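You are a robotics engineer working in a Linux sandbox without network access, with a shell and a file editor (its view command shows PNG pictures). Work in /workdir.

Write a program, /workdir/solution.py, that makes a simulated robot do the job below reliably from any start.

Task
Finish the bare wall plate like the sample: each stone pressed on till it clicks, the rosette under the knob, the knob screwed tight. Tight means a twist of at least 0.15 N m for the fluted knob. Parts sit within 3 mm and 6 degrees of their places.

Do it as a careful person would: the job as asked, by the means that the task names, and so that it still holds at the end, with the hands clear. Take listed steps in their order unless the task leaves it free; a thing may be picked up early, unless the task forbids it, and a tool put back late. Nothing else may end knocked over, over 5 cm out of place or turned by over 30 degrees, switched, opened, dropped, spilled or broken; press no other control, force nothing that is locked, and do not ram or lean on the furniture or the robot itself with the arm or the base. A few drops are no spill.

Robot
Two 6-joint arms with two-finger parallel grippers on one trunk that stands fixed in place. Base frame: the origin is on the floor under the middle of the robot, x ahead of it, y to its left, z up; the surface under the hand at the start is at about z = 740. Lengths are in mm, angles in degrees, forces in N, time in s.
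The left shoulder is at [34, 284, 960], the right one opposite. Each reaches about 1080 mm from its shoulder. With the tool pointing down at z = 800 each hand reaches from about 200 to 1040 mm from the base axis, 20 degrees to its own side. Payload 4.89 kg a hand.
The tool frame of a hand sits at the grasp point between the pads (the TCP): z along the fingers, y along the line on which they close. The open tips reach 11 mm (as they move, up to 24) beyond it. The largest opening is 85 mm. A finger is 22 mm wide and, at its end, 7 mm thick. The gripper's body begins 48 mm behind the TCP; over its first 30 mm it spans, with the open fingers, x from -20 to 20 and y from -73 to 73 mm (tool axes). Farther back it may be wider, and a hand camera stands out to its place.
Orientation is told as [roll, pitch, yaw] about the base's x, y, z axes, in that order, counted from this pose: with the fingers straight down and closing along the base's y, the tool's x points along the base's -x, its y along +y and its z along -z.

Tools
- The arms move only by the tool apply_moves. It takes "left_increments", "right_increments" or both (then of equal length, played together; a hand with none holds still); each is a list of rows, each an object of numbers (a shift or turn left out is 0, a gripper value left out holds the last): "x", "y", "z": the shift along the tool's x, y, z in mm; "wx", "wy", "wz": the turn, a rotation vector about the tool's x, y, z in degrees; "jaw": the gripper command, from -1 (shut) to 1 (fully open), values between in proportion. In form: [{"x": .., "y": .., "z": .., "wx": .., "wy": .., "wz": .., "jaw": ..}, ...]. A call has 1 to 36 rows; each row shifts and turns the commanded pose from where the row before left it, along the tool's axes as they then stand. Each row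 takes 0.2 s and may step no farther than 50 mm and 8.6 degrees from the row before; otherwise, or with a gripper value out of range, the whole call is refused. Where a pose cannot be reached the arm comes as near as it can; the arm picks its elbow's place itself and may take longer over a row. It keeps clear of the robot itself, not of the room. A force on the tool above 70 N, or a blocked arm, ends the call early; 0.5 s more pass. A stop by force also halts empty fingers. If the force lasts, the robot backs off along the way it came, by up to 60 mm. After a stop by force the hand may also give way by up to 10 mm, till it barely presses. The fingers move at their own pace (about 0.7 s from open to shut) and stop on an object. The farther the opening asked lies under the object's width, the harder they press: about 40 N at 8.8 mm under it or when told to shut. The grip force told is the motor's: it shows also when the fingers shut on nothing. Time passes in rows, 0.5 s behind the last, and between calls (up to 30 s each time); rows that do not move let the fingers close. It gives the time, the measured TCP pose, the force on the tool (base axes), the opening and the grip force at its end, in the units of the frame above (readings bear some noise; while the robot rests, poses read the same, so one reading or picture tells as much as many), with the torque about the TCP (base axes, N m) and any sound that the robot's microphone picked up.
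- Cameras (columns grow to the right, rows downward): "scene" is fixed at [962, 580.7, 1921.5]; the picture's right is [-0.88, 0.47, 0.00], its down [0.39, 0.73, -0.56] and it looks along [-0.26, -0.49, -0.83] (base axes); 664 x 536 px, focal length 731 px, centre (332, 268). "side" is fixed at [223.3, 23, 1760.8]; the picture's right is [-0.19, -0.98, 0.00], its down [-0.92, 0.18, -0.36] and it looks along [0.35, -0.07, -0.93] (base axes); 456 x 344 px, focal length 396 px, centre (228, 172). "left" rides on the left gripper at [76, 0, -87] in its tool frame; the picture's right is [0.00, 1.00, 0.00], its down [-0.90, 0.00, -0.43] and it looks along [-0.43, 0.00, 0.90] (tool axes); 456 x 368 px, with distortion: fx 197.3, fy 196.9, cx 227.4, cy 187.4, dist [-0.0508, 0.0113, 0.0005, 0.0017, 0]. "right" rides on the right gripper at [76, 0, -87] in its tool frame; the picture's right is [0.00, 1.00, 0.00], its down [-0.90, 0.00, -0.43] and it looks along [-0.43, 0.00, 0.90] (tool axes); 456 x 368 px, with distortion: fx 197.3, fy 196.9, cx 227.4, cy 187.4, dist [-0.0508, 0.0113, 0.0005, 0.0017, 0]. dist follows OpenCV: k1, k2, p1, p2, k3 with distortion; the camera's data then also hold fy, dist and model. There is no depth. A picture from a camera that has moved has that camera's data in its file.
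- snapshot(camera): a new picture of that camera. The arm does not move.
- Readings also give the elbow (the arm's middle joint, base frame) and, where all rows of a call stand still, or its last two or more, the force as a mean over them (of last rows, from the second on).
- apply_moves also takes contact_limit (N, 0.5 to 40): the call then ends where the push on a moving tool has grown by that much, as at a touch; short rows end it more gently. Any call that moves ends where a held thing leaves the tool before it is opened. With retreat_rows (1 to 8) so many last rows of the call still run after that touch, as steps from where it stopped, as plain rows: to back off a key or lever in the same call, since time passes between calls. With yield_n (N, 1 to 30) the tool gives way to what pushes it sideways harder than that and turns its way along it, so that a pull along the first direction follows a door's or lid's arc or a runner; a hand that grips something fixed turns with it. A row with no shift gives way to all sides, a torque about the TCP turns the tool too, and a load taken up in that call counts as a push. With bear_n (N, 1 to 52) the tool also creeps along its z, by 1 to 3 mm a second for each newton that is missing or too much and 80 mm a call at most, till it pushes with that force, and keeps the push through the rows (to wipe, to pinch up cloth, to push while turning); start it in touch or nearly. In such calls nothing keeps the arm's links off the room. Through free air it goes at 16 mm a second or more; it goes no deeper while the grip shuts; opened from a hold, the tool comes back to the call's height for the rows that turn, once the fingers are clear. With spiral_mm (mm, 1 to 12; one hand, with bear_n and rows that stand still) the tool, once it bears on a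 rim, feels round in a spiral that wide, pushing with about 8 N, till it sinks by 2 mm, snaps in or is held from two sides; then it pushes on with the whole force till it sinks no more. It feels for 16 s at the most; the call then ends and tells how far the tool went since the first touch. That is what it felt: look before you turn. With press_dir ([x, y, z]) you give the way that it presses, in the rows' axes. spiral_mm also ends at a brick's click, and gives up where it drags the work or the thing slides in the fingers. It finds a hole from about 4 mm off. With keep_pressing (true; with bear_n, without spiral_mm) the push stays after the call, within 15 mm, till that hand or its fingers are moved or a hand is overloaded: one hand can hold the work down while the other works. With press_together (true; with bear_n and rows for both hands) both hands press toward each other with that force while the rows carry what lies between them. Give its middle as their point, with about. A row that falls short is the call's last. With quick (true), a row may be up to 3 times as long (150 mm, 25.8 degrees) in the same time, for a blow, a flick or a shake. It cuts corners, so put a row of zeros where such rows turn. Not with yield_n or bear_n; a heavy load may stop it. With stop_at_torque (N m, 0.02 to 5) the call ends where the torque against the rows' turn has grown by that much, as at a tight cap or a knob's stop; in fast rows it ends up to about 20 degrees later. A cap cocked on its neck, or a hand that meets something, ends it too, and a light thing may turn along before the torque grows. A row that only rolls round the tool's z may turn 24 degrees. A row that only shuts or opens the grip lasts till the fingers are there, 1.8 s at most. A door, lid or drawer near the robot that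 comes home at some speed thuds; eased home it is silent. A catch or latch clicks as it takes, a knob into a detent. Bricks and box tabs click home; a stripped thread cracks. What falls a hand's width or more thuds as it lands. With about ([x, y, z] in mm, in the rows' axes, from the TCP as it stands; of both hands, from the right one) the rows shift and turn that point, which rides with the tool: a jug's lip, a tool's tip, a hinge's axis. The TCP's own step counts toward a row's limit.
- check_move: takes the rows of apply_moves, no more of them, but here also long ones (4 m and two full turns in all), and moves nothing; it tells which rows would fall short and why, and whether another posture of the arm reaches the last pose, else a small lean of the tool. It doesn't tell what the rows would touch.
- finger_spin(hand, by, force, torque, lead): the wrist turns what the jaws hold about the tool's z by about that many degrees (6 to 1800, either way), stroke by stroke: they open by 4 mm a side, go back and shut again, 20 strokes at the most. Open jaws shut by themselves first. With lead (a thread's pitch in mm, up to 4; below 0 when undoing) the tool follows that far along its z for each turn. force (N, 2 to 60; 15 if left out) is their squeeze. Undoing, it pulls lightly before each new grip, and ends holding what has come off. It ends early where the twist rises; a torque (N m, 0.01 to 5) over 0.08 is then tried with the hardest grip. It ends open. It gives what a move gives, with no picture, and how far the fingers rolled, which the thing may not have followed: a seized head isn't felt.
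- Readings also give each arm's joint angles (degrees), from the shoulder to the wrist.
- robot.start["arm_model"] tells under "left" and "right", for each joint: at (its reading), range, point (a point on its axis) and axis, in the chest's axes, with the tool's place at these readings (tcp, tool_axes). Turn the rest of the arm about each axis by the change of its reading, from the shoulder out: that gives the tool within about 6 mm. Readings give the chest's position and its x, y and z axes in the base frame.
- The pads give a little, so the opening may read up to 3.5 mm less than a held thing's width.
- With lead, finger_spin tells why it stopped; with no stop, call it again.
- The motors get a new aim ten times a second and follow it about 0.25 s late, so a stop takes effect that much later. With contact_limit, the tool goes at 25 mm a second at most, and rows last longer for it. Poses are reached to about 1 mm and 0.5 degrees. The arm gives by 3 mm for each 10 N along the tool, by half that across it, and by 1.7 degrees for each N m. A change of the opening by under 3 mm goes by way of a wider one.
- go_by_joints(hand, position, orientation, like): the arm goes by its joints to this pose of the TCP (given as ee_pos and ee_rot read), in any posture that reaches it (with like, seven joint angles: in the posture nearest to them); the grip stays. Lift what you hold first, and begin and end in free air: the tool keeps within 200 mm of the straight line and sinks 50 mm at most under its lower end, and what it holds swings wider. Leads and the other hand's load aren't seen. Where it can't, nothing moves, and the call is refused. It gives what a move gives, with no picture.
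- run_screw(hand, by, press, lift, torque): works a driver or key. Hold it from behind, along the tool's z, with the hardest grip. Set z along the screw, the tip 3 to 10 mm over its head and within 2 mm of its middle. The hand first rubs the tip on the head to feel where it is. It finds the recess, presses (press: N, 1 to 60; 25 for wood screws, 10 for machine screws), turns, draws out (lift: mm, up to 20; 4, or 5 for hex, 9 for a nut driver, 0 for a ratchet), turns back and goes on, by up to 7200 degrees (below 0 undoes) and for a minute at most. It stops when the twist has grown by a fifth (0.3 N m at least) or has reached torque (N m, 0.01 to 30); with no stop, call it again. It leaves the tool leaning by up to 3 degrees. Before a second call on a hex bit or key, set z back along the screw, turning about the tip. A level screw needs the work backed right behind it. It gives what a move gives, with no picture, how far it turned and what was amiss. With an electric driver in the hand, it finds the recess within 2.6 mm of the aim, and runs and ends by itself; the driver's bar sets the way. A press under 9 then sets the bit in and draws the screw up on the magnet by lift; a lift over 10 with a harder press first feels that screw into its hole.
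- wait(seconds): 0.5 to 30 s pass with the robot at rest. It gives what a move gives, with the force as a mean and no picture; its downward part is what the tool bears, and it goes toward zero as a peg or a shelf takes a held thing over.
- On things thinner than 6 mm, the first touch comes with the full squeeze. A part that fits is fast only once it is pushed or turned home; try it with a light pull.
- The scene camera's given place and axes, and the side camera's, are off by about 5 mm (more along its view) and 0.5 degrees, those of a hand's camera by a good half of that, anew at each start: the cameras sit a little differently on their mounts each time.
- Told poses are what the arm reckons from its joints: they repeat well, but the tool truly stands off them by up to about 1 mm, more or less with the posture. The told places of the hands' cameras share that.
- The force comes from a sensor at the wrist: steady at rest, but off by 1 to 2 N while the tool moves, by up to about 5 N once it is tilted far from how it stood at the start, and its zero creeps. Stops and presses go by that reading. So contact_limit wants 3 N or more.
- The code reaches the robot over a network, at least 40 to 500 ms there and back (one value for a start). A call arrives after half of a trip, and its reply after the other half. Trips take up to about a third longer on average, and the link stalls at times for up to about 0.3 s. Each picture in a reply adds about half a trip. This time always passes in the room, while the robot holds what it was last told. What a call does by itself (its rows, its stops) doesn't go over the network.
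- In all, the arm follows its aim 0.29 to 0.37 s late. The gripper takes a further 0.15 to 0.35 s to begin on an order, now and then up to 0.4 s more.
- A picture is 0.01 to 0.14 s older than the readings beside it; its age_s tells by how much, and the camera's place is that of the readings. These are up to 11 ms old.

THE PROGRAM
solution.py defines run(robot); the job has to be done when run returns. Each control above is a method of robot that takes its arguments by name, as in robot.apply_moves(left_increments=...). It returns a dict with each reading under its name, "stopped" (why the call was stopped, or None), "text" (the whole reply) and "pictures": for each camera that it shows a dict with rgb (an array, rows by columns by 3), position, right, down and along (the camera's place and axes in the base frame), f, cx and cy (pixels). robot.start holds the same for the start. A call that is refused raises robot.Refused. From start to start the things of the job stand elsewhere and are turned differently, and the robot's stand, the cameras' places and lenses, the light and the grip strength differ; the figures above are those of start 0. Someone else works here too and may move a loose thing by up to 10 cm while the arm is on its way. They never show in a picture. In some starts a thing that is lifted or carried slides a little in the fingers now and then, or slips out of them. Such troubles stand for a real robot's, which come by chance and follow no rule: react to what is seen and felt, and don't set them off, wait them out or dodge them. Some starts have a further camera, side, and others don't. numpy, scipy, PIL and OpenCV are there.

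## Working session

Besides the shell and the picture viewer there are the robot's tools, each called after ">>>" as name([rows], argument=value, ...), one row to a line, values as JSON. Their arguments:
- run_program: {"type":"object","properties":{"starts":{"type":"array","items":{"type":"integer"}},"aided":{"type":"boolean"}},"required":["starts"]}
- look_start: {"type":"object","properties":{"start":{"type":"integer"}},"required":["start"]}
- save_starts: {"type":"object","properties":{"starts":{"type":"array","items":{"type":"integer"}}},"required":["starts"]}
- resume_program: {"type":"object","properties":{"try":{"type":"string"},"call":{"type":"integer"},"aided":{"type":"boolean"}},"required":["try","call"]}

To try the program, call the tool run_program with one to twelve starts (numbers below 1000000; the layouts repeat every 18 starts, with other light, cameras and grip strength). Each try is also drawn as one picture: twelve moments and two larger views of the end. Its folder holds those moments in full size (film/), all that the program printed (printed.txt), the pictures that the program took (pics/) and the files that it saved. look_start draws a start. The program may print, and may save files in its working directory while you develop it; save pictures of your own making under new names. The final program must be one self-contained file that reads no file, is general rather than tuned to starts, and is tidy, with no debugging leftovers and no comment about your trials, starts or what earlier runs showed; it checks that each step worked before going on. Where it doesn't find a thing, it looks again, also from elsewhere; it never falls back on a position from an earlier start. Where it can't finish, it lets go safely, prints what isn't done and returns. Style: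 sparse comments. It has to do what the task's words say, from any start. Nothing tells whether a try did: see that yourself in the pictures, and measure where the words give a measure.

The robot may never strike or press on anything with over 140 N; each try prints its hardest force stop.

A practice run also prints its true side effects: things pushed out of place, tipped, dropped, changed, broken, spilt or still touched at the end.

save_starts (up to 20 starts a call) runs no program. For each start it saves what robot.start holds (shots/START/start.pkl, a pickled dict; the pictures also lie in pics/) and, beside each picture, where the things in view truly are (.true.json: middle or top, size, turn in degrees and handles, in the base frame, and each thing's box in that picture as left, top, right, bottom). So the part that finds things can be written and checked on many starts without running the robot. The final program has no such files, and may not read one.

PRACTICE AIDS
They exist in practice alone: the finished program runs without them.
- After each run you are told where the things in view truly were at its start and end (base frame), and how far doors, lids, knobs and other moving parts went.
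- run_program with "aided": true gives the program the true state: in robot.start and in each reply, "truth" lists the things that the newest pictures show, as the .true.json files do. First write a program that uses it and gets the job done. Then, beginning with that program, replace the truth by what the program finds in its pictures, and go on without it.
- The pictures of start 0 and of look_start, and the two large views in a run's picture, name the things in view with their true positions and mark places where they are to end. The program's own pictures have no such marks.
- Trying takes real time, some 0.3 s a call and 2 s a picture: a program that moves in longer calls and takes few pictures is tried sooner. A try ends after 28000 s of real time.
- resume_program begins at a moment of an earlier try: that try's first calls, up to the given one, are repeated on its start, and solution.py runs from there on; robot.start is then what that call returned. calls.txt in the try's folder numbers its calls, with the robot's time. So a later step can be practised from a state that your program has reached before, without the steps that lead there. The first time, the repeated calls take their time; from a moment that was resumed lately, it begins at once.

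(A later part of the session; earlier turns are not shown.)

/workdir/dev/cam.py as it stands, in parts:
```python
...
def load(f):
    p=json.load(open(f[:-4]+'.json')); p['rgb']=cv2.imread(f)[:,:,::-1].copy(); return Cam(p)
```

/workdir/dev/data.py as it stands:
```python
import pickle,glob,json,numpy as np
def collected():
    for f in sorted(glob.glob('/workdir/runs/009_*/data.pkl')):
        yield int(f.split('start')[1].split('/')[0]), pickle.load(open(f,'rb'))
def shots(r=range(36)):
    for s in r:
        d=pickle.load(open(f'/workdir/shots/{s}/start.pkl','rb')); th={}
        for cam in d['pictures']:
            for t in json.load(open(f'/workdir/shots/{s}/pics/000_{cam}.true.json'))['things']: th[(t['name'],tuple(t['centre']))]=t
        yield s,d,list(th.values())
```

View /workdir/dev/a.png

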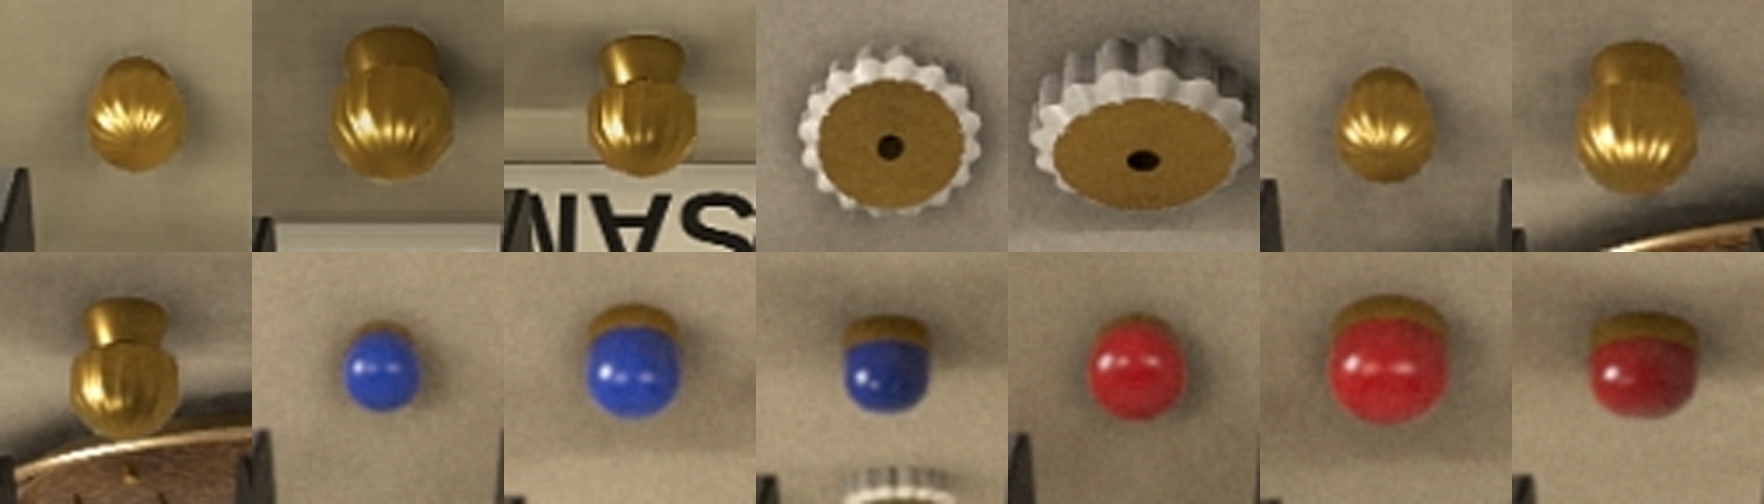

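```bash
cd /workdir; cat > dev/v0.py <<'E'
"""Finishes the bare wall plate like the sample: stones, then rosette, then knob.

Lengths are in mm, angles in degrees, forces in N, all in the base frame unless said otherwise.
"""
from dataclasses import dataclass

import cv2
import numpy as np
from scipy.ndimage import gaussian_filter1d
from scipy.optimize import least_squares
from scipy.spatial.transform import Rotation

UP = np.array([0.0, 0.0, 1.0])
TOOL_DOWN = np.diag([-1.0, 1.0, -1.0])
TABLE = 740.0

# The plate; heights count from the table.
PLATE_RADIUS, PLATE_FLOOR, RIM_INSIDE, RIM_TOP = 126.0, 7.0, 105.0, 16.0
PEG_TOP, STUD_TOP = 13.0, 26.0
PEG_RING, STUD_RING = 13.7, 25.0
PEG_POLAR = ([(45.0, a) for a in range(0, 360, 90)] + [(82.5, a) for a in range(0, 360, 90)]
             + [(82.5, a) for a in range(45, 360, 90)])
PEGS = np.array([[r * np.cos(np.radians(a)), r * np.sin(np.radians(a))] for r, a in PEG_POLAR])
E
cat > dev/v1.py <<'E'


def heading(degrees):
    a = np.radians(degrees)
    return np.stack([np.cos(a), np.sin(a)], -1)


def turned(points, degrees):
    c, s = heading(degrees)
    return np.asarray(points, float) @ np.array([[c, s], [-s, c]])


def at_height(xy, z):
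    xy = np.asarray(xy, float)
    return np.concatenate([xy, np.broadcast_to(np.asarray(z, float)[..., None], xy.shape[:-1] + (1,))], -1)


def wrapped(degrees, period):
    return (degrees + period / 2) % period - period / 2


def blurred(image, sigma):
    return cv2.GaussianBlur(image, (0, 0), sigma)


def peak_offset(before, top, after):
    return np.clip(0.5 * (before - after) / np.minimum(before - 2 * top + after, -1e-9), -1, 1)


class View:
    """A picture with its camera. mount corrects the told place: a shift and a turn in camera axes."""

    def __init__(self, picture, mount=np.zeros(6)):
        self.picture = picture
        u, _, v = np.linalg.svd(np.array([picture["right"], picture["down"], picture["along"]], float).T)
        self.origin = np.asarray(picture["position"], float) + u @ v @ mount[:3]
        self.axes = u @ v @ Rotation.from_rotvec(mount[3:], degrees=True).as_matrix()
        self.focal = np.array([picture["f"], picture.get("fy", picture["f"])], float)
        self.centre = np.array([picture["cx"], picture["cy"]], float)
        self.dist = np.array(picture.get("dist", np.zeros(5)), float)
        self.rgb = picture["rgb"]

    def distorted(self, n):
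        k1, k2, p1, p2, k3 = self.dist
        x, y = n[..., 0], n[..., 1]
        r2 = np.minimum(x * x + y * y, 4.0)
        gain = 1 + r2 * (k1 + r2 * (k2 + r2 * k3))
        return np.stack([x * gain + 2 * p1 * x * y + p2 * (r2 + 2 * x * x),
                         y * gain + 2 * p2 * x * y + p1 * (r2 + 2 * y * y)], -1)

    def depth(self, points):
        return (np.asarray(points, float) - self.origin) @ self.axes[:, 2]

    def project(self, points):
        q = (np.asarray(points, float) - self.origin) @ self.axes
        return self.distorted(q[..., :2] / np.maximum(q[..., 2:], 1e-3)) * self.focal + self.centre

    def rays(self, pixels):
        seen = (np.asarray(pixels, float) - self.centre) / self.focal
        n = seen
        for _ in range(8):
            n = n + seen - self.distorted(n)
        return at_height(n, 1.0) @ self.axes.T

    def on_level(self, pixels, z):
        """Where the pixels' rays meet the level z."""
        ray = self.rays(pixels)
        run = (z - self.origin[2]) / np.minimum(ray[..., 2], -1e-3)
        return self.origin[:2] + ray[..., :2] * run[..., None]

    def inside(self, pixels, margin=0):
        rows, cols = self.rgb.shape[:2]
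        return ((pixels >= margin) & (pixels <= np.array([cols, rows]) - 1 - margin)).all(-1)

    def sample(self, image, pixels):
        p = pixels.astype(np.float32)
        return cv2.remap(image, p[..., 0], p[..., 1], cv2.INTER_LINEAR, borderMode=cv2.BORDER_REPLICATE)

    def level_grid(self, centre, z, half, step):
        """The pixels of a square grid on the level z; x runs along its columns."""
        a = np.arange(-half, half + step / 2, step)
        return self.project(at_height(np.stack(np.meshgrid(a, a), -1) + centre, z))

    def logs(self):
        return np.log(blurred(self.rgb.astype(np.float32), 0.6) + 10)


def colourfulness(logs):
    """For each colour of stone, by how much its channel outweighs the other two."""
    r, g, b = np.moveaxis(logs, -1, 0)
    return {"red": (r - np.maximum(g, b)) - 0.45 - 0.5 * np.maximum(g - b - 0.2, 0),
            "green": g - np.maximum(r, b) + 0.03, "blue": b - np.maximum(r, g) - 0.03}


@dataclass
class Plate:
    centre: np.ndarray
    yaw: float = 0.0

    def pegs(self):
        return self.centre + turned(PEGS, self.yaw)

    def ring_centres(self):
        return np.vstack([self.pegs(), self.centre])


def plate_roughly(views, table):
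    """The middle of the brown disc with bare table round it, or None."""
    middle, half, step = np.array([700.0, 0.0]), 600, 5
    a = np.arange(-170, 171, step)
    radius = np.hypot(*np.meshgrid(a, a))
    disc, collar = (radius < PLATE_RADIUS - 8), (radius > PLATE_RADIUS + 12) & (radius < 170)
    votes = weight = 0
    for view in views:
        pixels = view.level_grid(middle, table + 10, half, step)
        r, g, b = np.moveaxis(view.sample(view.logs(), pixels), -1, 0)
        seen = view.inside(pixels) & (r > 4.0) & (r - b > 0.02)
        if seen.sum() < 500:
            continue
        brown = (r - b) + 1.5 * (r - g)
        brown = brown - np.median(brown[seen]) > 0.35
        votes = votes + (seen & brown).astype(np.float32)
        weight = weight + seen.astype(np.float32)
    if np.isscalar(weight):
        return None

    def share(mask):
        kernel = mask.astype(np.float32) / mask.sum()
        return cv2.filter2D(votes, -1, kernel) / (cv2.filter2D(weight, -1, kernel) + 0.1)

    _, best, _, where = cv2.minMaxLoc(share(disc) - share(collar))
    return middle - half + step * np.array(where) if best > 0.5 else None


class Engraving:
    """How well the engraved rings match at each place of the plate's floor, as seen in one view."""
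    STEP = 0.5

    def __init__(self, view, centre, table, reach, covered=()):
        self.view, self.level = view, table + PLATE_FLOOR
        half = RIM_INSIDE + reach
        self.corner = centre - half
        pixels = view.level_grid(centre, self.level, half, self.STEP)
        logs = view.logs()
        hidden = (np.max(list(colourfulness(logs).values()), 0) > 0.2).astype(np.uint8)
        hidden = cv2.dilate(hidden, np.ones((5, 5), np.uint8))
        for outline in covered:
            cv2.fillConvexPoly(hidden, cv2.convexHull(np.round(view.project(outline)).astype(np.int32)), 1)
        grey = view.sample(np.log(view.rgb[..., :2].sum(-1).astype(np.float32) + 20), pixels)
        lines = np.clip((blurred(grey, 0.4 / self.STEP) - blurred(grey, 1.4 / self.STEP)) / 0.06, -1.5, 1.5)
        lines *= view.inside(pixels, 2) * (1 - view.sample(hidden.astype(np.float32), pixels))
        self.small, self.large = (cv2.filter2D(lines, -1, self.ring(r)) for r in (PEG_RING, STUD_RING))

    def ring(self, radius):
        a = np.arange(-radius - 3, radius + 3.01, self.STEP)
        a -= a.mean()
        a = np.arange(-(len(a) // 2), len(a) // 2 + 1) * self.STEP
        off = np.hypot(*np.meshgrid(a, a)) - radius
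        line = np.exp(-0.5 * (off / 0.5) ** 2)
        inner = np.exp(-0.5 * ((off + 1.6) / 0.6) ** 2)
        return ((line / line.sum() - 0.5 * inner / inner.sum()) / 1.5).astype(np.float32)

    def search(self, centre, reach, yaws):
        """The best whole pattern within reach of centre."""
        small, large = (cv2.dilate(m, np.ones((5, 5), np.uint8)) for m in (self.small, self.large))
        n = int(reach / self.STEP)
        middle = (centre - self.corner) / self.STEP

        def window(response, offset):
            x, y = np.round(middle + offset / self.STEP).astype(int)
            return response[y - n:y + n + 1, x - n:x + n + 1]

        best = (-np.inf, None)
        for yaw in yaws:
            total = window(large, np.zeros(2)) + sum(window(small, p) for p in turned(PEGS, yaw))
            _, score, _, where = cv2.minMaxLoc(blurred(total, 1.5))
            if score > best[0]:
                best = (score, Plate(centre + (np.array(where) - n) * self.STEP, float(yaw)))
        return best[1]

    def rings(self, plate, reach):
        """The rings found near their places on that plate: their numbers, middles and strengths."""
        n, found = int(reach / self.STEP), []
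        for k, place in enumerate(plate.ring_centres()):
            response = self.small if k < len(PEGS) else self.large
            x, y = np.round((place - self.corner) / self.STEP).astype(int)
            w = response[y - n:y + n + 1, x - n:x + n + 1]
            _, top, _, (i, j) = cv2.minMaxLoc(w)
            if top > 0.15 and 0 < i < 2 * n and 0 < j < 2 * n:
                fine = [x - n + i + peak_offset(*w[j, i - 1:i + 2]), y - n + j + peak_offset(*w[j - 1:j + 2, i])]
                found.append((k, self.corner + np.array(fine) * self.STEP, top))
        return [np.array(column) for column in zip(*found)] if found else None
E
cat > dev/t6.py <<'E'
import sys,time; sys.path.insert(0,'dev')
from data import *
exec(open('dev/v0.py').read()+open('dev/v1.py').read())
for s,d,T in shots():
    c=np.array([t for t in T if 'plate' in t['name']][0]['centre'][:2])
    out=[]
    for cams in (['scene','left','right'],['scene']):
        p=plate_roughly([View(d['pictures'][k]) for k in cams],740); out.append(None if p is None else int(np.linalg.norm(p-c)))
    print(s,out,end='; ')
print()
prof=[];prof2=[]
for s,D in collected():
    t=[t for t in D[0]['truth'] if 'plate' in t['name']][0]; c=np.array(t['centre'][:2])
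    for h in('left','right'):
        obs=[]
        for d in D:
            if d['cam']==h and d['tag'] in('plate','cal'):
                v=View(d['pic']); t0=time.time(); e=Engraving(v,c+[8,-9],740,30); p=e.search(c+[8,-9],25,np.arange(-45,45,1.)); k,xy,st=e.rings(p,3.5)
                obs.append((d['pic'],k,v.project(at_height(xy,747)),st))
        def res(x):
            P=np.vstack([PEGS[:4]*x[10]/45,PEGS[4:]*x[11]/82.5,[0,0]]); P=at_height(turned(P,x[8])+x[6:8],747+x[9])
            return np.concatenate([((View(pic,x[:6]).on_level(uv,P[0,2])-P[k,:2])*st[:,None]/.5).ravel() for pic,k,uv,st in obs]+[x[:3]/2*.2,x[3:6]/.3*.2,[x[9]/.7*.2]])
        r=least_squares(res,[0]*6+[*p.centre,p.yaw,0,45,82.5],loss='soft_l1',f_scale=.3); x=r.x
        print(s,h,x[:6].round(2),(x[6:8]-c).round(2),round(wrapped(x[8]-t['yaw'],90),1),x[9:].round(2),'rms',np.sqrt(np.mean(r.fun**2)).round(2),[len(o[1]) for o in obs],np.round([np.median(o[3]) for o in obs],2))
        v=View(obs[1][0],x[:6]); P=Plate(x[6:8],x[8]); g=v.rgb[...,:2].sum(-1).astype(np.float32)
        rr=np.arange(8,30,.1); 
        for q in P.pegs():
            if q[0]<c[0]+10: prof.append(np.median(v.sample(g,v.project(at_height(q+rr[:,None,None]*heading(np.arange(0,360,5.)),747+x[9]))),1))
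        prof2.append(np.median(v.sample(g,v.project(at_height(P.centre+rr[:,None,None]*heading(np.arange(0,360,5.)),747+x[9]))),1))
m=np.mean(prof,0); print(rr[m[:90].argmax()], m[30:90:3].round()); m=np.mean(prof2,0); print(rr[140+m[140:].argmax()],m[140:200:3].round())
E
python3 dev/t6.py
```

```text
0 [12, 27]; 1 [5, 10]; 2 [5, 5]; 3 [7, 10]; 4 [5, 0]; 5 [5, 0]; 6 [7, 15]; 7 [3, 6]; 8 [7, 18]; 9 [8, 23]; 10 [6, 11]; 11 [8, 348]; 12 [5, 5]; 13 [3, 3]; 14 [6, 8]; 15 [5, 11]; 16 [8, 18]; 17 [6, 10]; 18 [7, 16]; 19 [5, 5]; 20 [3, 5]; 21 [3, 13]; 22 [10, 5]; 23 [10, 20]; 24 [0, 11]; 25 [3, 5]; 26 [5, 7]; 27 [12, 22]; 28 [9, 27]; 29 [7, 359]; 30 [10, 0]; 31 [8, 19]; 32 [5, 10]; 33 [15, 30]; 34 [10, 5]; 35 [5, 6]; 
11 left [ 1.91 -0.75 -3.09 -0.06  0.16  0.53] [-0.41 -0.35] 0.1 [-0.64 45.07 83.07] rms 0.19 [13, 13, 13, 13, 13] [0.78 0.8  0.82 0.82 0.78]
11 right [ 1.46 -0.75  0.06 -0.05  0.12  0.12] [-0.45 -0.6 ] 0.4 [-0.7  44.73 82.49] rms 0.13 [13, 13, 13, 13, 13] [0.81 0.9  0.89 0.88 0.81]
13 left [-2.02  3.09  0.84 -0.18  0.29 -0.03] [0.63 0.23] -0.1 [ 0.31 44.83 82.72] rms 0.14 [13, 13, 13, 13, 13] [0.98 1.01 1.   1.   0.83]
13 right [-2.15 -0.52  0.95  0.16  0.08 -0.17] [0.44 0.41] -0.4 [-0.19 45.1  83.18] rms 0.14 [13, 13, 13, 13, 13] [0.56 0.78 0.72 0.8  0.62]
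19 left [-1.3  -1.85  4.56 -0.06  0.01 -0.21] [-0.27  0.12] 0.2 [ 0.38 45.14 83.33] rms 0.29 [13, 9, 8, 9, 7] [1.01 0.94 0.97 0.9  0.83]
19 right [ 0.33  0.47 -2.23 -0.05  0.09  0.12] [0.06 0.05] 0.1 [ 0.14 45.26 83.51] rms 0.25 [13, 13, 13, 13, 13] [0.92 0.95 0.96 0.97 0.92]
30 left [-1.04  3.95 -7.49  0.33  0.34 -0.22] [-0.48  0.21] 0.4 [ 1.11 45.06 82.88] rms 0.17 [13, 10, 11, 12, 8] [0.7  0.57 0.57 0.59 0.45]
30 right [ 0.63 -2.2  -1.29 -0.05 -0.38 -0.45] [-0.49  0.55] 0.0 [-0.37 44.86 82.76] rms 0.16 [13, 13, 13, 13, 13] [0.96 0.98 0.99 1.   0.94]
5 left [-1.63  0.78  1.7  -0.43  0.07  0.24] [-1.08 -1.15] 0.1 [ 0.43 45.18 83.33] rms 0.2 [13, 13, 13, 13, 13] [0.84 0.95 0.95 0.93 0.84]
5 right [-0.36  3.04  0.14 -0.23  0.65 -0.23] [-0.57  0.04] 0.4 [ 0.16 44.79 82.51] rms 0.13 [13, 13, 13, 13, 13] [0.63 0.75 0.78 0.73 0.61]
8 left [ 1.96 -1.93  1.35  0.07  0.07 -0.28] [0.21 0.02] -0.5 [ 1.29 44.97 82.95] rms 0.17 [13, 13, 13, 13, 9] [0.65 0.89 0.86 0.88 0.83]
8 right [ 2.13 -3.29  0.7  -0.2   0.24 -0.11] [-0.1   0.31] -0.5 [-0.68 44.94 82.88] rms 0.17 [13, 13, 13, 13, 13] [0.67 0.87 0.81 0.85 0.69]
13.79999999999998 [104. 105. 108. 112. 119. 129. 141. 153. 162. 166. 165. 160. 151. 140.
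 131. 125. 121. 119. 118. 119.]
25.999999999999936 [109. 109. 109. 109. 109. 109. 110. 112. 116. 122. 128. 135. 145. 148.
 146. 140. 134. 125. 119. 116.]
```

```bash
cd /workdir; sed -i 's/PEG_RING, STUD_RING = 13.7, 25.0/PEG_RING, STUD_RING = 13.8, 26.0/; s/(82.5, a)/(83.0, a)/g' dev/v0.py
cat >> dev/v0.py <<'E'

# The easel: the sample's stones lie in a leaning plane whose middle is set back from the label.
SAMPLE_HEIGHT, SAMPLE_LEAN, SAMPLE_SETBACK = 181.0, 30.0, 62.0
EASEL_HALF_WIDTH, EASEL_DEPTH, EASEL_HEIGHT = 138.0, 190.0, 325.0

COLOURS = ("red", "green", "blue")
PETAL_PITCH = 22.5


@dataclass(frozen=True)
class Shape:
    radius: float
    height: float
    profile: tuple  # (height, radius) pairs of the feature by which it is located
    grip: float  # height of the finger tips over its foot when it is held

    def outline(self, xy, foot):
        a = np.radians(np.arange(0, 360, 7.5))
        return np.vstack([np.c_[xy[0] + r * np.cos(a), xy[1] + r * np.sin(a), np.full(len(a), foot + z)]
                          for z, r in self.profile])

    def hull(self, xy, foot, margin=0.0):
        r = self.radius + margin
        return Shape(r, self.height, ((0, r), (self.height, r)), 0).outline(xy, foot)


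def dome(radius, shoulder, top):
    return tuple((shoulder + (top - shoulder) * np.sin(a), radius * np.cos(a)) for a in np.linspace(0, np.pi / 2, 7))


SHAPES = {
    "red": Shape(12.5, 18.0, ((5.5, 12.3),) + dome(12.3, 9.0, 18.0), 1.5),
    "green": Shape(10.0, 18.0, ((5.5, 9.8),) + dome(9.8, 9.0, 18.0), 1.5),
    "blue": Shape(10.0, 18.0, ((5.5, 9.8),) + dome(9.8, 9.0, 18.0), 1.5),
    "rosette": Shape(22.0, 10.6, ((10.6, 3.0),), 1.5),
    "knob": Shape(12.0, 29.0, ((0.0, 10.0), (11.0, 12.0)) + dome(12.0, 19.0, 29.0), 7.0),
}
PLATE_SHAPE = Shape(PLATE_RADIUS, RIM_TOP, (), 0.0)
ROSETTE_DISC = 17.0
E
python3 - <<'E'
s=open('/workdir/dev/v1.py').read()
s=s.replace('''    yaw: float = 0.0

''','''    yaw: float
    table: float

''').replace("Plate(centre + (np.array(where) - n) * self.STEP, float(yaw))","Plate(centre + (np.array(where) - n) * self.STEP, float(yaw), self.table)")
s=s.replace("self.view, self.level = view, table + PLATE_FLOOR","self.view, self.table, self.level = view, table, table + PLATE_FLOOR")
s=s.replace('''        a = np.arange(-radius - 3, radius + 3.01, self.STEP)
        a -= a.mean()
        a = np.arange(-(len(a) // 2), len(a) // 2 + 1) * self.STEP
''','''        n = int((radius + 3) / self.STEP)
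        a = np.arange(-n, n + 1) * self.STEP
''')
s=s.replace('their numbers, middles and strengths','their numbers, pixels and strengths').replace("found.append((k, self.corner + np.array(fine) * self.STEP, top))","middle = at_height(self.corner + np.array(fine) * self.STEP, self.level)\n                found.append((k, self.view.project(middle), top))")
s=s.replace("seen = view.inside(pixels) & (r > 4.0) & (r - b > 0.02)","seen = view.inside(pixels) & (r > 4.0) & (r - b > 0.02) & (g < 5.55)")
s+='''

def ring_errors(view, rings, plate):
    numbers, pixels, strengths = rings
    errors = view.on_level(pixels, plate.table + PLATE_FLOOR) - plate.ring_centres()[numbers]
    return errors * np.minimum(strengths / 0.6, 1)[:, None]


def find_plate(view, guess, reach, turn, covered=(), tolerance=0.6):
    """The plate's place from its engraved rings, within reach and turn of the guess, or None."""
    engraving = Engraving(view, guess.centre, guess.table, reach + 8, covered)
    start = engraving.search(guess.centre, reach, guess.yaw + np.arange(-turn, turn + 0.5, 1.0))
    rings = engraving.rings(start, 4.0)
    if rings is None or len(rings[0]) < 4:
        return None

    def plate(x):
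        return Plate(start.centre + x[:2], start.yaw + x[2], start.table + x[3])

    fit = least_squares(lambda x: np.append(ring_errors(view, rings, plate(x)), 0.15 * x[3]), np.zeros(4),
                        loss="cauchy", f_scale=tolerance / 2)
    errors = np.linalg.norm(fit.fun[:-1].reshape(-1, 2), axis=1) / np.minimum(rings[2] / 0.6, 1)
    good = errors < tolerance
    return plate(fit.x) if good.sum() >= 4 and rings[2][good].sum() > 1.8 else None


def calibrate(pictures, plate):
    """A hand camera's mount error and the plate's place, from views of the plate; None if they don't agree."""
    x = np.zeros(10)

    def placed(x):
        return Plate(plate.centre + x[6:8], plate.yaw + x[8], plate.table + x[9])

    for reach in (12.0, 4.0, 3.0):
        seen = []
        for picture in pictures:
            now = placed(x)
            engraving = Engraving(View(picture, x[:6]), now.centre, now.table, reach + 8)
            rings = engraving.rings(engraving.search(now.centre, reach, now.yaw + np.arange(-3, 4)), 4.0)
            if rings is not None:
                seen.append((picture, rings))
        if len(seen) < 3:
            return None

        def residuals(x):
            errors = [ring_errors(View(picture, x[:6]), rings, placed(x)).ravel() for picture, rings in seen]
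            return np.concatenate(errors + [x[:3] * 0.05, x[3:6] * 0.6, x[9:] * 0.3])

        fit = least_squares(residuals, x, loss="soft_l1", f_scale=0.3)
        x = fit.x
    return (x[:6], placed(x)) if (np.abs(fit.fun) < 0.6).sum() > max(60, 0.7 * len(fit.fun)) else None


def contrast(view, kind):
    """A picture that is high on the kind's feature and low round it."""
    r, g, b = np.moveaxis(blurred(view.rgb.astype(np.float32), 0.6), -1, 0)
    if kind == "rosette":
        return -0.5 * np.log(r + g + 120)
    high, low = {"red": (r, g), "green": (g, r), "blue": (b, r), "knob": (g, b)}[kind]
    return (high - low) / (high + low + 40)


def fit_part(view, kind, xy, foot, sides=True):
    """Fits the outline of an upright part to its edges. Gives its place, or None if they don't match."""
    shape, image = SHAPES[kind], contrast(view, kind)
    normals = heading(np.arange(0, 360, 10.0))
    along = np.arange(-3.5, 3.6, 0.25)
    xy = np.array(xy, float)
    for _ in range(5):
        outline = view.project(shape.outline(xy, foot))
        rim = outline[np.argmax(outline @ normals.T, 0)]
        if not view.inside(rim, 2).all():
            return None
        profiles = view.sample(image, rim[:, None] + along[:, None] * normals[:, None])
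        fall = -gaussian_filter1d(profiles, 2.0, axis=1, order=1, mode="nearest") * 4
        k = np.argmax(fall[:, 1:-1], 1) + 1
        rows = np.arange(len(k))
        offsets = along[k] + 0.25 * peak_offset(fall[rows, k - 1], fall[rows, k], fall[rows, k + 1])
        clear = np.clip(fall[rows, k] / 0.06, 0, 1)
        middle = at_height(xy + np.array([[0, 0], [1, 0], [0, 1]]), foot + shape.profile[-1][0] * 0.7)
        pixels = view.project(middle)
        design = np.c_[normals @ (pixels[1:] - pixels[0]).T, np.ones(len(k))]
        weights = clear
        for _ in range(6):
            root = np.sqrt(weights)[:, None]
            step = np.linalg.lstsq(np.vstack([design * root, np.diag([0.05, 0.05, 0.7])]),
                                   np.append(offsets * root[:, 0], np.zeros(3)), rcond=None)[0]
            errors = offsets - design @ step
            weights = clear / (1 + (errors / 0.6) ** 2)
        xy += step[:2]
    match = np.mean((np.abs(errors) < 0.8) & (clear > 0.4))
    view.last = (match, step[2], offsets, clear)
    return xy if match > 0.55 and abs(step[2]) < 1.5 else None


def petal_yaw(view, xy, foot):
    """The direction of a gap between the rosette's petals."""
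    angles = np.arange(0, 360, 1.5)
    pixels = view.project(at_height(xy + np.array([20.0, 20.7, 21.4])[:, None, None] * heading(angles), foot + 8.5))
    light = view.sample(view.logs()[..., 2], pixels).mean(0)
    light = np.clip(light - gaussian_filter1d(light, 8, mode="wrap"), -0.15, 0.15)
    return np.degrees(np.angle(-(light * np.exp(16j * np.radians(angles))).sum())) / 16


def blobs(mask):
    """Middle and area of each patch of the mask, its holes and dents filled."""
    for contour in cv2.findContours(mask.astype(np.uint8), cv2.RETR_EXTERNAL, cv2.CHAIN_APPROX_NONE)[0]:
        hull = cv2.convexHull(contour)
        m = cv2.moments(hull)
        if m["m00"] > 4 and cv2.contourArea(contour) > 0.55 * m["m00"]:
            yield np.array([m["m10"], m["m01"]]) / m["m00"], m["m00"] + cv2.arcLength(hull, True) / 2


def stone_blobs(logs):
    return [(colour, pixel, area) for colour, level in colourfulness(logs).items()
            for pixel, area in blobs(level > 0.25)]


def pixel_area(view, points):
    return cv2.contourArea(cv2.convexHull(view.project(points).astype(np.float32)))


def covering(view, outlines):
    mask = np.zeros(view.rgb.shape[:2], np.uint8)
    for points in outlines:
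        points = points[view.depth(points) > 20]
        if len(points) > 2:
            pixels = np.clip(view.project(points), -5000, 5000)
            cv2.fillConvexPoly(mask, cv2.convexHull(np.round(pixels).astype(np.int32)), 1)
    return mask > 0


@dataclass
class Easel:
    """middle is that of the sample's stones; yaw is 0 where the label faces the robot squarely."""
    middle: np.ndarray
    yaw: float = 0.0
    spin: float = 0.0

    def stones(self):
        across, up = turned(PEGS, self.spin).T
        back, rise = heading(90 - SAMPLE_LEAN)
        return self.middle[..., None, :] + at_height(turned(np.c_[up * back, across], self.yaw), up * rise)

    def corners(self, margin):
        front, back, top = -SAMPLE_SETBACK - margin, EASEL_DEPTH - SAMPLE_SETBACK + margin, EASEL_HEIGHT + margin
        side = np.array([[front, 0], [front, 85], [front + 20, 200], [60, top], [back, top], [back, 0]])
        side = np.vstack([np.linspace(a, b, 4) for a, b in zip(side, np.roll(side, 1, 0))])
        return np.vstack([at_height(self.middle[:2] + turned(np.c_[side[:, 0], np.full(len(side), y)], self.yaw),
                                    self.middle[2] - SAMPLE_HEIGHT + side[:, 1])
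                          for y in np.linspace(-1, 1, 5) * (EASEL_HALF_WIDTH + margin)])

    def distance(self, points):
        """At most the distance from the points to the easel and its sample."""
        x, y = turned(points[..., :2] - self.middle[:2], -self.yaw).T
        z = points[..., 2] - self.middle[2]
        out, rise = heading(SAMPLE_LEAN)
        face = np.maximum(-x - SAMPLE_SETBACK, z * rise - x * out - 10)
        face = np.maximum(face, z + SAMPLE_HEIGHT - EASEL_HEIGHT)
        side = np.abs(y) - EASEL_HALF_WIDTH
        body = np.where((face > 0) & (side > 0), np.hypot(face, side), np.maximum(face, side))
        return np.minimum(body, np.sqrt((x + 14 * out) ** 2 + y ** 2 + (z - 14 * rise) ** 2) - 18)


def find_sample(view, table):
    """The easel and, for each peg, the colour seen on the sample (None where hidden); or None."""
    found = [b for b in stone_blobs(view.logs()) if b[2] < 2500]
    if len(found) < 6:
        return None
    pixels = np.array([b[1] for b in found])
    marks = np.ones(view.rgb.shape[:2], np.uint8)
    marks[tuple(np.round(pixels).astype(int).T[::-1])] = 0
    gaps = cv2.distanceTransform(marks, cv2.DIST_L2, 5)
    grid = np.stack(np.meshgrid(np.arange(600, 1400, 6.0), np.arange(-500, 500, 6.0)), -1).reshape(-1, 2)
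    grid = at_height(grid, table + SAMPLE_HEIGHT)
    grid = grid[(view.depth(grid) > 150) & view.inside(view.project(grid), -40)]
    if not 0 < len(grid) < 32000:
        return None
    best = (-1, None)
    for spin in range(0, 90, 9):
        points = Easel(grid, 0.0, spin).stones()
        at = view.project(points)
        off = view.sample(gaps, at) * view.depth(points) / view.focal[0]
        score = (np.exp(-0.5 * (off / 8) ** 2) * view.inside(at)).sum(1)
        if score.max() > best[0]:
            best = (score.max(), Easel(grid[score.argmax()], 0.0, spin))
    start = best[1]

    def easel(x):
        return Easel(start.middle + x[:3], x[3], start.spin + x[4])

    def misses(x):
        points = easel(x).stones()
        return (view.project(points)[:, None] - pixels) * (view.depth(points) / view.focal[0])[:, None, None]

    x = np.zeros(5)
    for limit in (16, 10, 6):
        off = np.linalg.norm(misses(x), axis=2)
        pegs = np.flatnonzero(off.min(1) < limit)
        if len(pegs) < 7:
            return None
        nearest = off.argmin(1)[pegs]
        x = least_squares(lambda x: np.append(misses(x)[pegs, nearest], [0.2 * x[2], 0.3 * x[3]]), x,
                          loss="soft_l1").x
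    colours = [None] * len(PEGS)
    for peg, k in zip(pegs, nearest):
        colours[peg] = found[k][0]
    return easel(x), colours


@dataclass(eq=False)
class Part:
    kind: str
    xy: np.ndarray
    range: float = 0.0  # from how far it was seen
    raised: float = 0.0  # its foot over the table


def find_parts(view, table, plate, easel):
    """The loose parts on the table that this view shows."""
    logs = view.logs()
    slack = 3 if "dist" in view.picture else 20
    taken = covering(view, [PLATE_SHAPE.hull(plate.centre, table, slack), easel.corners(slack + 3)])
    probes = view.level_grid(plate.centre, table, 400, 20).reshape(-1, 1, 2)
    probes = probes[view.inside(probes)[:, 0]]
    if len(probes) < 20:
        return []
    tones = view.sample(logs, probes)[:, 0][view.sample(taken.astype(np.uint8), probes)[:, 0] == 0]
    tones = tones[tones[:, 0] > 4.3]
    if len(tones) < 10:
        return []
    tint = np.median(tones - tones[:, 1:2], 0)

    def ring(xy, radius, z):
        pixels = view.project(at_height(xy + radius * heading(np.arange(0, 360, 15.0)), table + z))
        return view.sample(logs, pixels[None])[0]

    def on_bare_table(xy, radius):
        tones = ring(xy, radius + 12, 0)
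        bare = (np.abs(tones - tones[:, 1:2] - tint).max(1) < 0.17) & (tones[:, 0] > 4.0)
        return 280 < xy[0] < 1150 and abs(xy[1]) < 700 and bare.mean() > 0.3

    candidates = [(colour, pixel, area) for colour, pixel, area in stone_blobs(logs)]
    stones = np.max(list(colourfulness(logs).values()), 0) > 0.1
    gold = (logs[..., 1] - logs[..., 2] + tint[2] > 0.33) & (logs[..., 0] > logs[..., 1]) & ~stones & ~taken
    candidates += [("gold", pixel, area) for pixel, area in blobs(gold)]
    parts = []
    for kind, pixel, area in candidates:
        if kind == "gold":
            xy = view.on_level(pixel, table + SHAPES["rosette"].height)
            petals = np.median(ring(xy, 19, 10)[:, 2]) - np.median(ring(xy, 34, 0)[:, 2])
            kind = "rosette" if petals > 0.04 else "knob"
        shape = SHAPES[kind]
        if kind == "rosette":
            shape = Shape(shape.radius, shape.height, ((shape.height, ROSETTE_DISC),), 0)
        xy = view.on_level(pixel, table + (shape.profile[0][0] + shape.height) / 2)
        share = area / max(pixel_area(view, shape.outline(xy, table)), 1)
        middle = at_height(xy, table + 10)
        if (0.5 < share < 1.5 and on_bare_table(xy, shape.radius) and easel.distance(middle) > 0
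                and np.linalg.norm(xy - plate.centre) > PLATE_RADIUS and not taken[tuple(pixel[::-1].astype(int))]):
            parts.append(Part(kind, xy, float(np.linalg.norm(middle - view.origin))))
    return parts
'''
open('/workdir/dev/v1.py','w').write(s)
E
cat > dev/t7.py <<'E'
import sys,time; sys.path.insert(0,'dev')
from data import *
exec(open('dev/v0.py').read()+open('dev/v1.py').read())
def kind(t): return t['name'].split()[0] if 'stone' in t['name'] else t['name'].split()[-1]
CAL={}
for s,D in collected():
    t=[t for t in D[0]['truth'] if 'plate' in t['name']][0]; c=np.array(t['centre'][:2])
    for h in('left','right'):
        t0=time.time()
        pics=[d['pic'] for d in D if d['cam']==h and d['tag'] in('plate','cal')]
        p=find_plate(View(pics[0]),Plate(c+[12,-20],0,740),40,45,tolerance=1.5)
        m,p=calibrate(pics,p)
        fits=[find_plate(View(q,m),p,6,4) for q in pics]
        sm=[(d['tag'],find_sample(View(d['pic'],m*(d['cam']==h)),740)) for d in D if d['cam']==h and d['tag'] in('sample','far') or d['tag']=='scene' and h=='left']
        print(s,h,m.round(2),(p.centre-c).round(1),round(p.table,1),'spread',np.round([np.linalg.norm(f.centre-p.centre) for f in fits],1),round(time.time()-t0,1),
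           [(k[:2],r and (r[0].middle.round().astype(int).tolist(),round(r[0].yaw),''.join((c or '-')[0] for c in r[1]))) for k,r in sm])
        CAL[s,h]=(m,p,[r for k,r in sm if r][-1][0])
pickle.dump({k:(v[0],v[1].__dict__,v[2].__dict__) for k,v in CAL.items()},open('dev/cal.pkl','wb'))
E
python3 dev/t7.py
```

```text
11 left [ 1.87 -0.9  -2.79 -0.08  0.18  0.47] [-0.4 -0.4] 739.2 spread [0.1 0.1 0.1 0.2 0.2] 3.4 [('sc', ([1013, 95, 910], 1, 'ggggrrrrbbbb')), ('fa', ([1022, 99, 920], -1, 'ggggr--r---b')), ('sa', ([1025, 99, 920], 0, 'ggggrrrrbbbb'))]
11 right [ 1.47 -0.73 -1.03 -0.08  0.12  0.11] [-0.5 -0.6] 739.3 spread [0.  0.1 0.1 0.  0.1] 3.0 [('fa', None), ('sa', ([1024, 99, 921], 0, 'ggggrrrrbbbb'))]
13 left [-1.96  3.13  0.24 -0.19  0.26  0.03] [0.6 0.2] 740.3 spread [0.1 0.  0.  0.  0.1] 3.1 [('sc', ([931, 47, 906], 1, 'ggggrrrrbbbb')), ('fa', None), ('sa', ([926, 51, 921], 0, 'ggggrrrrbbbb'))]
13 right [-2.12 -0.45  1.2   0.19  0.05 -0.11] [0.4 0.4] 740.0 spread [0.  0.1 0.  0.  0.1] 2.8 [('fa', None), ('sa', ([925, 49, 921], -1, 'ggggrrrrbbbb'))]
19 left [-1.24 -1.91  5.41 -0.04 -0.02 -0.14] [-0.3  0.2] 740.3 spread [0.1 0.2 0.1 0.  0.1] 2.8 [('sc', ([1072, 2, 921], 0, 'ggggrrrrbbbb')), ('fa', None), ('sa', ([1075, 1, 921], 0, 'ggggrrrrbbbb'))]
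19 right [ 0.26  0.35 -1.03 -0.03  0.11  0.06] [0.1 0. ] 740.0 spread [0.1 0.1 0.2 0.3 0. ] 2.3 [('fa', None), ('sa', ([1076, 1, 920], 1, 'ggggrrrrbbbb'))]
30 left [-1.17  3.77 -7.43  0.29  0.36 -0.13] [-0.5  0.2] 740.9 spread [0.  0.1 0.  0.  0.2] 2.9 [('sc', ([1029, 98, 912], 0, 'ggggrrrrbbbb')), ('fa', ([1027, 102, 921], 3, 'ggggr--r---b')), ('sa', ([1025, 101, 922], 0, 'ggggrrrrbbbb'))]
30 right [ 0.61 -2.22 -1.82 -0.07 -0.37 -0.48] [-0.5  0.6] 739.6 spread [0.1 0.1 0.1 0.  0.1] 2.4 [('fa', None), ('sa', ([1026, 100, 920], 0, 'ggggrrrrbbbb'))]
5 left [-1.69  0.72  2.41 -0.41  0.1   0.17] [-1.1 -1.1] 740.4 spread [0.  0.  0.  0.1 0.4] 2.8 [('sc', ([976, -1, 923], 0, 'ggggrrrrbbbb')), ('fa', None), ('sa', ([974, -1, 921], 0, 'ggggrrrrbbbb'))]
5 right [-0.18  2.95 -0.74 -0.27  0.56 -0.06] [-0.6  0. ] 740.0 spread [0.  0.1 0.  0.  0.2] 2.4 [('fa', None), ('sa', ([974, 1, 921], 0, 'ggggrrrrbbbb'))]
8 left [ 2.02 -1.74  1.09  0.1   0.05 -0.24] [0.2 0. ] 741.5 spread [0.1 0.1 0.1 0.1 0. ] 2.7 [('sc', ([1090, -39, 920], 0, 'ggggrrrrbbbb')), ('fa', None), ('sa', ([1072, -51, 923], 0, 'ggggrrrrbbbb'))]
8 right [ 2.17 -3.19  0.38 -0.19  0.23 -0.14] [-0.1  0.3] 739.5 spread [0.1 0.1 0.  0.  0.1] 2.6 [('fa', None), ('sa', ([1074, -50, 921], 0, 'ggggrrrrbbbb'))]
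```

```bash
cd /workdir; cat > dev/t8.py <<'E'
import sys,time; sys.path.insert(0,'dev')
from data import *
from collections import defaultdict, Counter
exec(open('dev/v0.py').read()+open('dev/v1.py').read())
def kind(t): return t['name'].split()[0] if 'stone' in t['name'] else t['name'].split()[-1]
CAL={k:(v[0],Plate(**v[1]),Easel(**v[2])) for k,v in pickle.load(open('dev/cal.pkl','rb')).items()}
fine=defaultdict(list); false=[]; errs=[]
for s,D in collected():
    got=set()
    for d in D:
        m,p,e=CAL[s,'left' if d['cam']=='scene' else d['cam']]
        v=View(d['pic'],m*(d['cam']!='scene')); T=[t for t in d['truth']]
        P=find_parts(v,p.table,p,e)
        for q in P:
            c=[(np.linalg.norm(q.xy-t['centre'][:2]),i) for i,t in enumerate(T) if kind(t)==q.kind]
            if not c or min(c)[0]>30: false.append((s,d['cam'],d['tag'],q.kind,q.xy.round().tolist(),round(q.range)))
            else:
                t=T[min(c)[1]]
                if d['cam']!='scene': errs.append((q.range,min(c)[0]))
                if d['tag'] in('near','far'): got.add(tuple(t['centre']))
                if q.range<260 and d['cam']!='scene':
                    xy=fit_part(v,q.kind,q.xy,p.table); ang=np.degrees(np.arccos((v.origin[2]-750)/q.range))
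                    u=np.array(t['centre'][:2])-v.origin[:2]; u/=np.linalg.norm(u)
                    if xy is None: fine[q.kind].append((ang,np.nan,np.nan,*v.last[:2],np.nan))
                    else:
                        dd=xy-t['centre'][:2]; fine[q.kind].append((ang,dd@u,dd@[-u[1],u[0]],*v.last[:2],wrapped(petal_yaw(v,xy,p.table)-t['yaw'],22.5) if q.kind=='rosette' else 0))
        if d['tag']=='scene': print(s,'scene',len(P),end=' ')
    print('hands',len(got),[ (kind(t),t['centre']) for t in D[0]['truth'] if tuple(t['centre']) not in got and 'plate' not in t['name']])
print('false',false); errs=np.array(errs); print([ (a,np.percentile(errs[(errs[:,0]>a)&(errs[:,0]<=a+200),1],[50,95,100]).round(1)) for a in(100,300,500)])
for k,v in fine.items():
    v=np.array(v)
    for a,b in((0,20),(20,35),(35,48),(48,62),(62,90)):
        w=v[(v[:,0]>=a)&(v[:,0]<b)]
        if len(w): print(k,a,b,len(w),'fail',np.isnan(w[:,1]).sum(),'mean',np.nanmean(w[:,1:],0).round(2),'sd',np.nanstd(w[:,1:],0).round(2))
E
python3 dev/t8.py 2>&1 | grep -v -i warn
```

```text
11 scene 14 hands 14 []
13 scene 10 Traceback (most recent call last):
  File "/workdir/dev/t8.py", line 24, in <module>
    if xy is None: fine[q.kind].append((ang,np.nan,np.nan,*v.last[:2],np.nan))
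                                                           ^^^^^^
AttributeError: 'View' object has no attribute 'last'
```

```bash
cd /workdir; ls; ls dev runs; cat dev/v0.py
```

```text
dev
pics
runs
shots
solution.py
start0
dev:
a.png
b.png
base.py
cal.pkl
cam.py
data.py
m_left0.png
m_left1.png
m_right0.png
m_right1.png
m_scene0.png
m_scene1.png
m_side0.png
m_side1.png
mont.py
t1.py
t2.py
t3.py
t4.py
t5.py
t6.py
t7.py
t8.py
tile.py
v0.py
v1.py

runs:
002_start1
003_start0
005_start0
006_start0
007_start0
008_start0
009_start11
009_start13
009_start19
009_start30
009_start5
009_start8
"""Finishes the bare wall plate like the sample: stones, then rosette, then knob.

Lengths are in mm, angles in degrees, forces in N, all in the base frame unless said otherwise.
"""
from dataclasses import dataclass

import cv2
import numpy as np
from scipy.ndimage import gaussian_filter1d
from scipy.optimize import least_squares
from scipy.spatial.transform import Rotation

UP = np.array([0.0, 0.0, 1.0])
TOOL_DOWN = np.diag([-1.0, 1.0, -1.0])
TABLE = 740.0

# The plate; heights count from the table.
PLATE_RADIUS, PLATE_FLOOR, RIM_INSIDE, RIM_TOP = 126.0, 7.0, 105.0, 16.0
PEG_TOP, STUD_TOP = 13.0, 26.0
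PEG_RING, STUD_RING = 13.8, 26.0
PEG_POLAR = ([(45.0, a) for a in range(0, 360, 90)] + [(83.0, a) for a in range(0, 360, 90)]
             + [(83.0, a) for a in range(45, 360, 90)])
PEGS = np.array([[r * np.cos(np.radians(a)), r * np.sin(np.radians(a))] for r, a in PEG_POLAR])

# The easel: the sample's stones lie in a leaning plane whose middle is set back from the label.
SAMPLE_HEIGHT, SAMPLE_LEAN, SAMPLE_SETBACK = 181.0, 30.0, 62.0
EASEL_HALF_WIDTH, EASEL_DEPTH, EASEL_HEIGHT = 138.0, 190.0, 325.0

COLOURS = ("red", "green", "blue")
PETAL_PITCH = 22.5


@dataclass(frozen=True)
class Shape:
    radius: float
    height: float
    profile: tuple  # (height, radius) pairs of the feature by which it is located
    grip: float  # height of the finger tips over its foot when it is held

    def outline(self, xy, foot):
        a = np.radians(np.arange(0, 360, 7.5))
        return np.vstack([np.c_[xy[0] + r * np.cos(a), xy[1] + r * np.sin(a), np.full(len(a), foot + z)]
                          for z, r in self.profile])

    def hull(self, xy, foot, margin=0.0):
        r = self.radius + margin
        return Shape(r, self.height, ((0, r), (self.height, r)), 0).outline(xy, foot)


def dome(radius, shoulder, top):
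    return tuple((shoulder + (top - shoulder) * np.sin(a), radius * np.cos(a)) for a in np.linspace(0, np.pi / 2, 7))


SHAPES = {
    "red": Shape(12.5, 18.0, ((5.5, 12.3),) + dome(12.3, 9.0, 18.0), 1.5),
    "green": Shape(10.0, 18.0, ((5.5, 9.8),) + dome(9.8, 9.0, 18.0), 1.5),
    "blue": Shape(10.0, 18.0, ((5.5, 9.8),) + dome(9.8, 9.0, 18.0), 1.5),
    "rosette": Shape(22.0, 10.6, ((10.6, 3.0),), 1.5),
    "knob": Shape(12.0, 29.0, ((0.0, 10.0), (11.0, 12.0)) + dome(12.0, 19.0, 29.0), 7.0),
}
PLATE_SHAPE = Shape(PLATE_RADIUS, RIM_TOP, (), 0.0)
ROSETTE_DISC = 17.0
```

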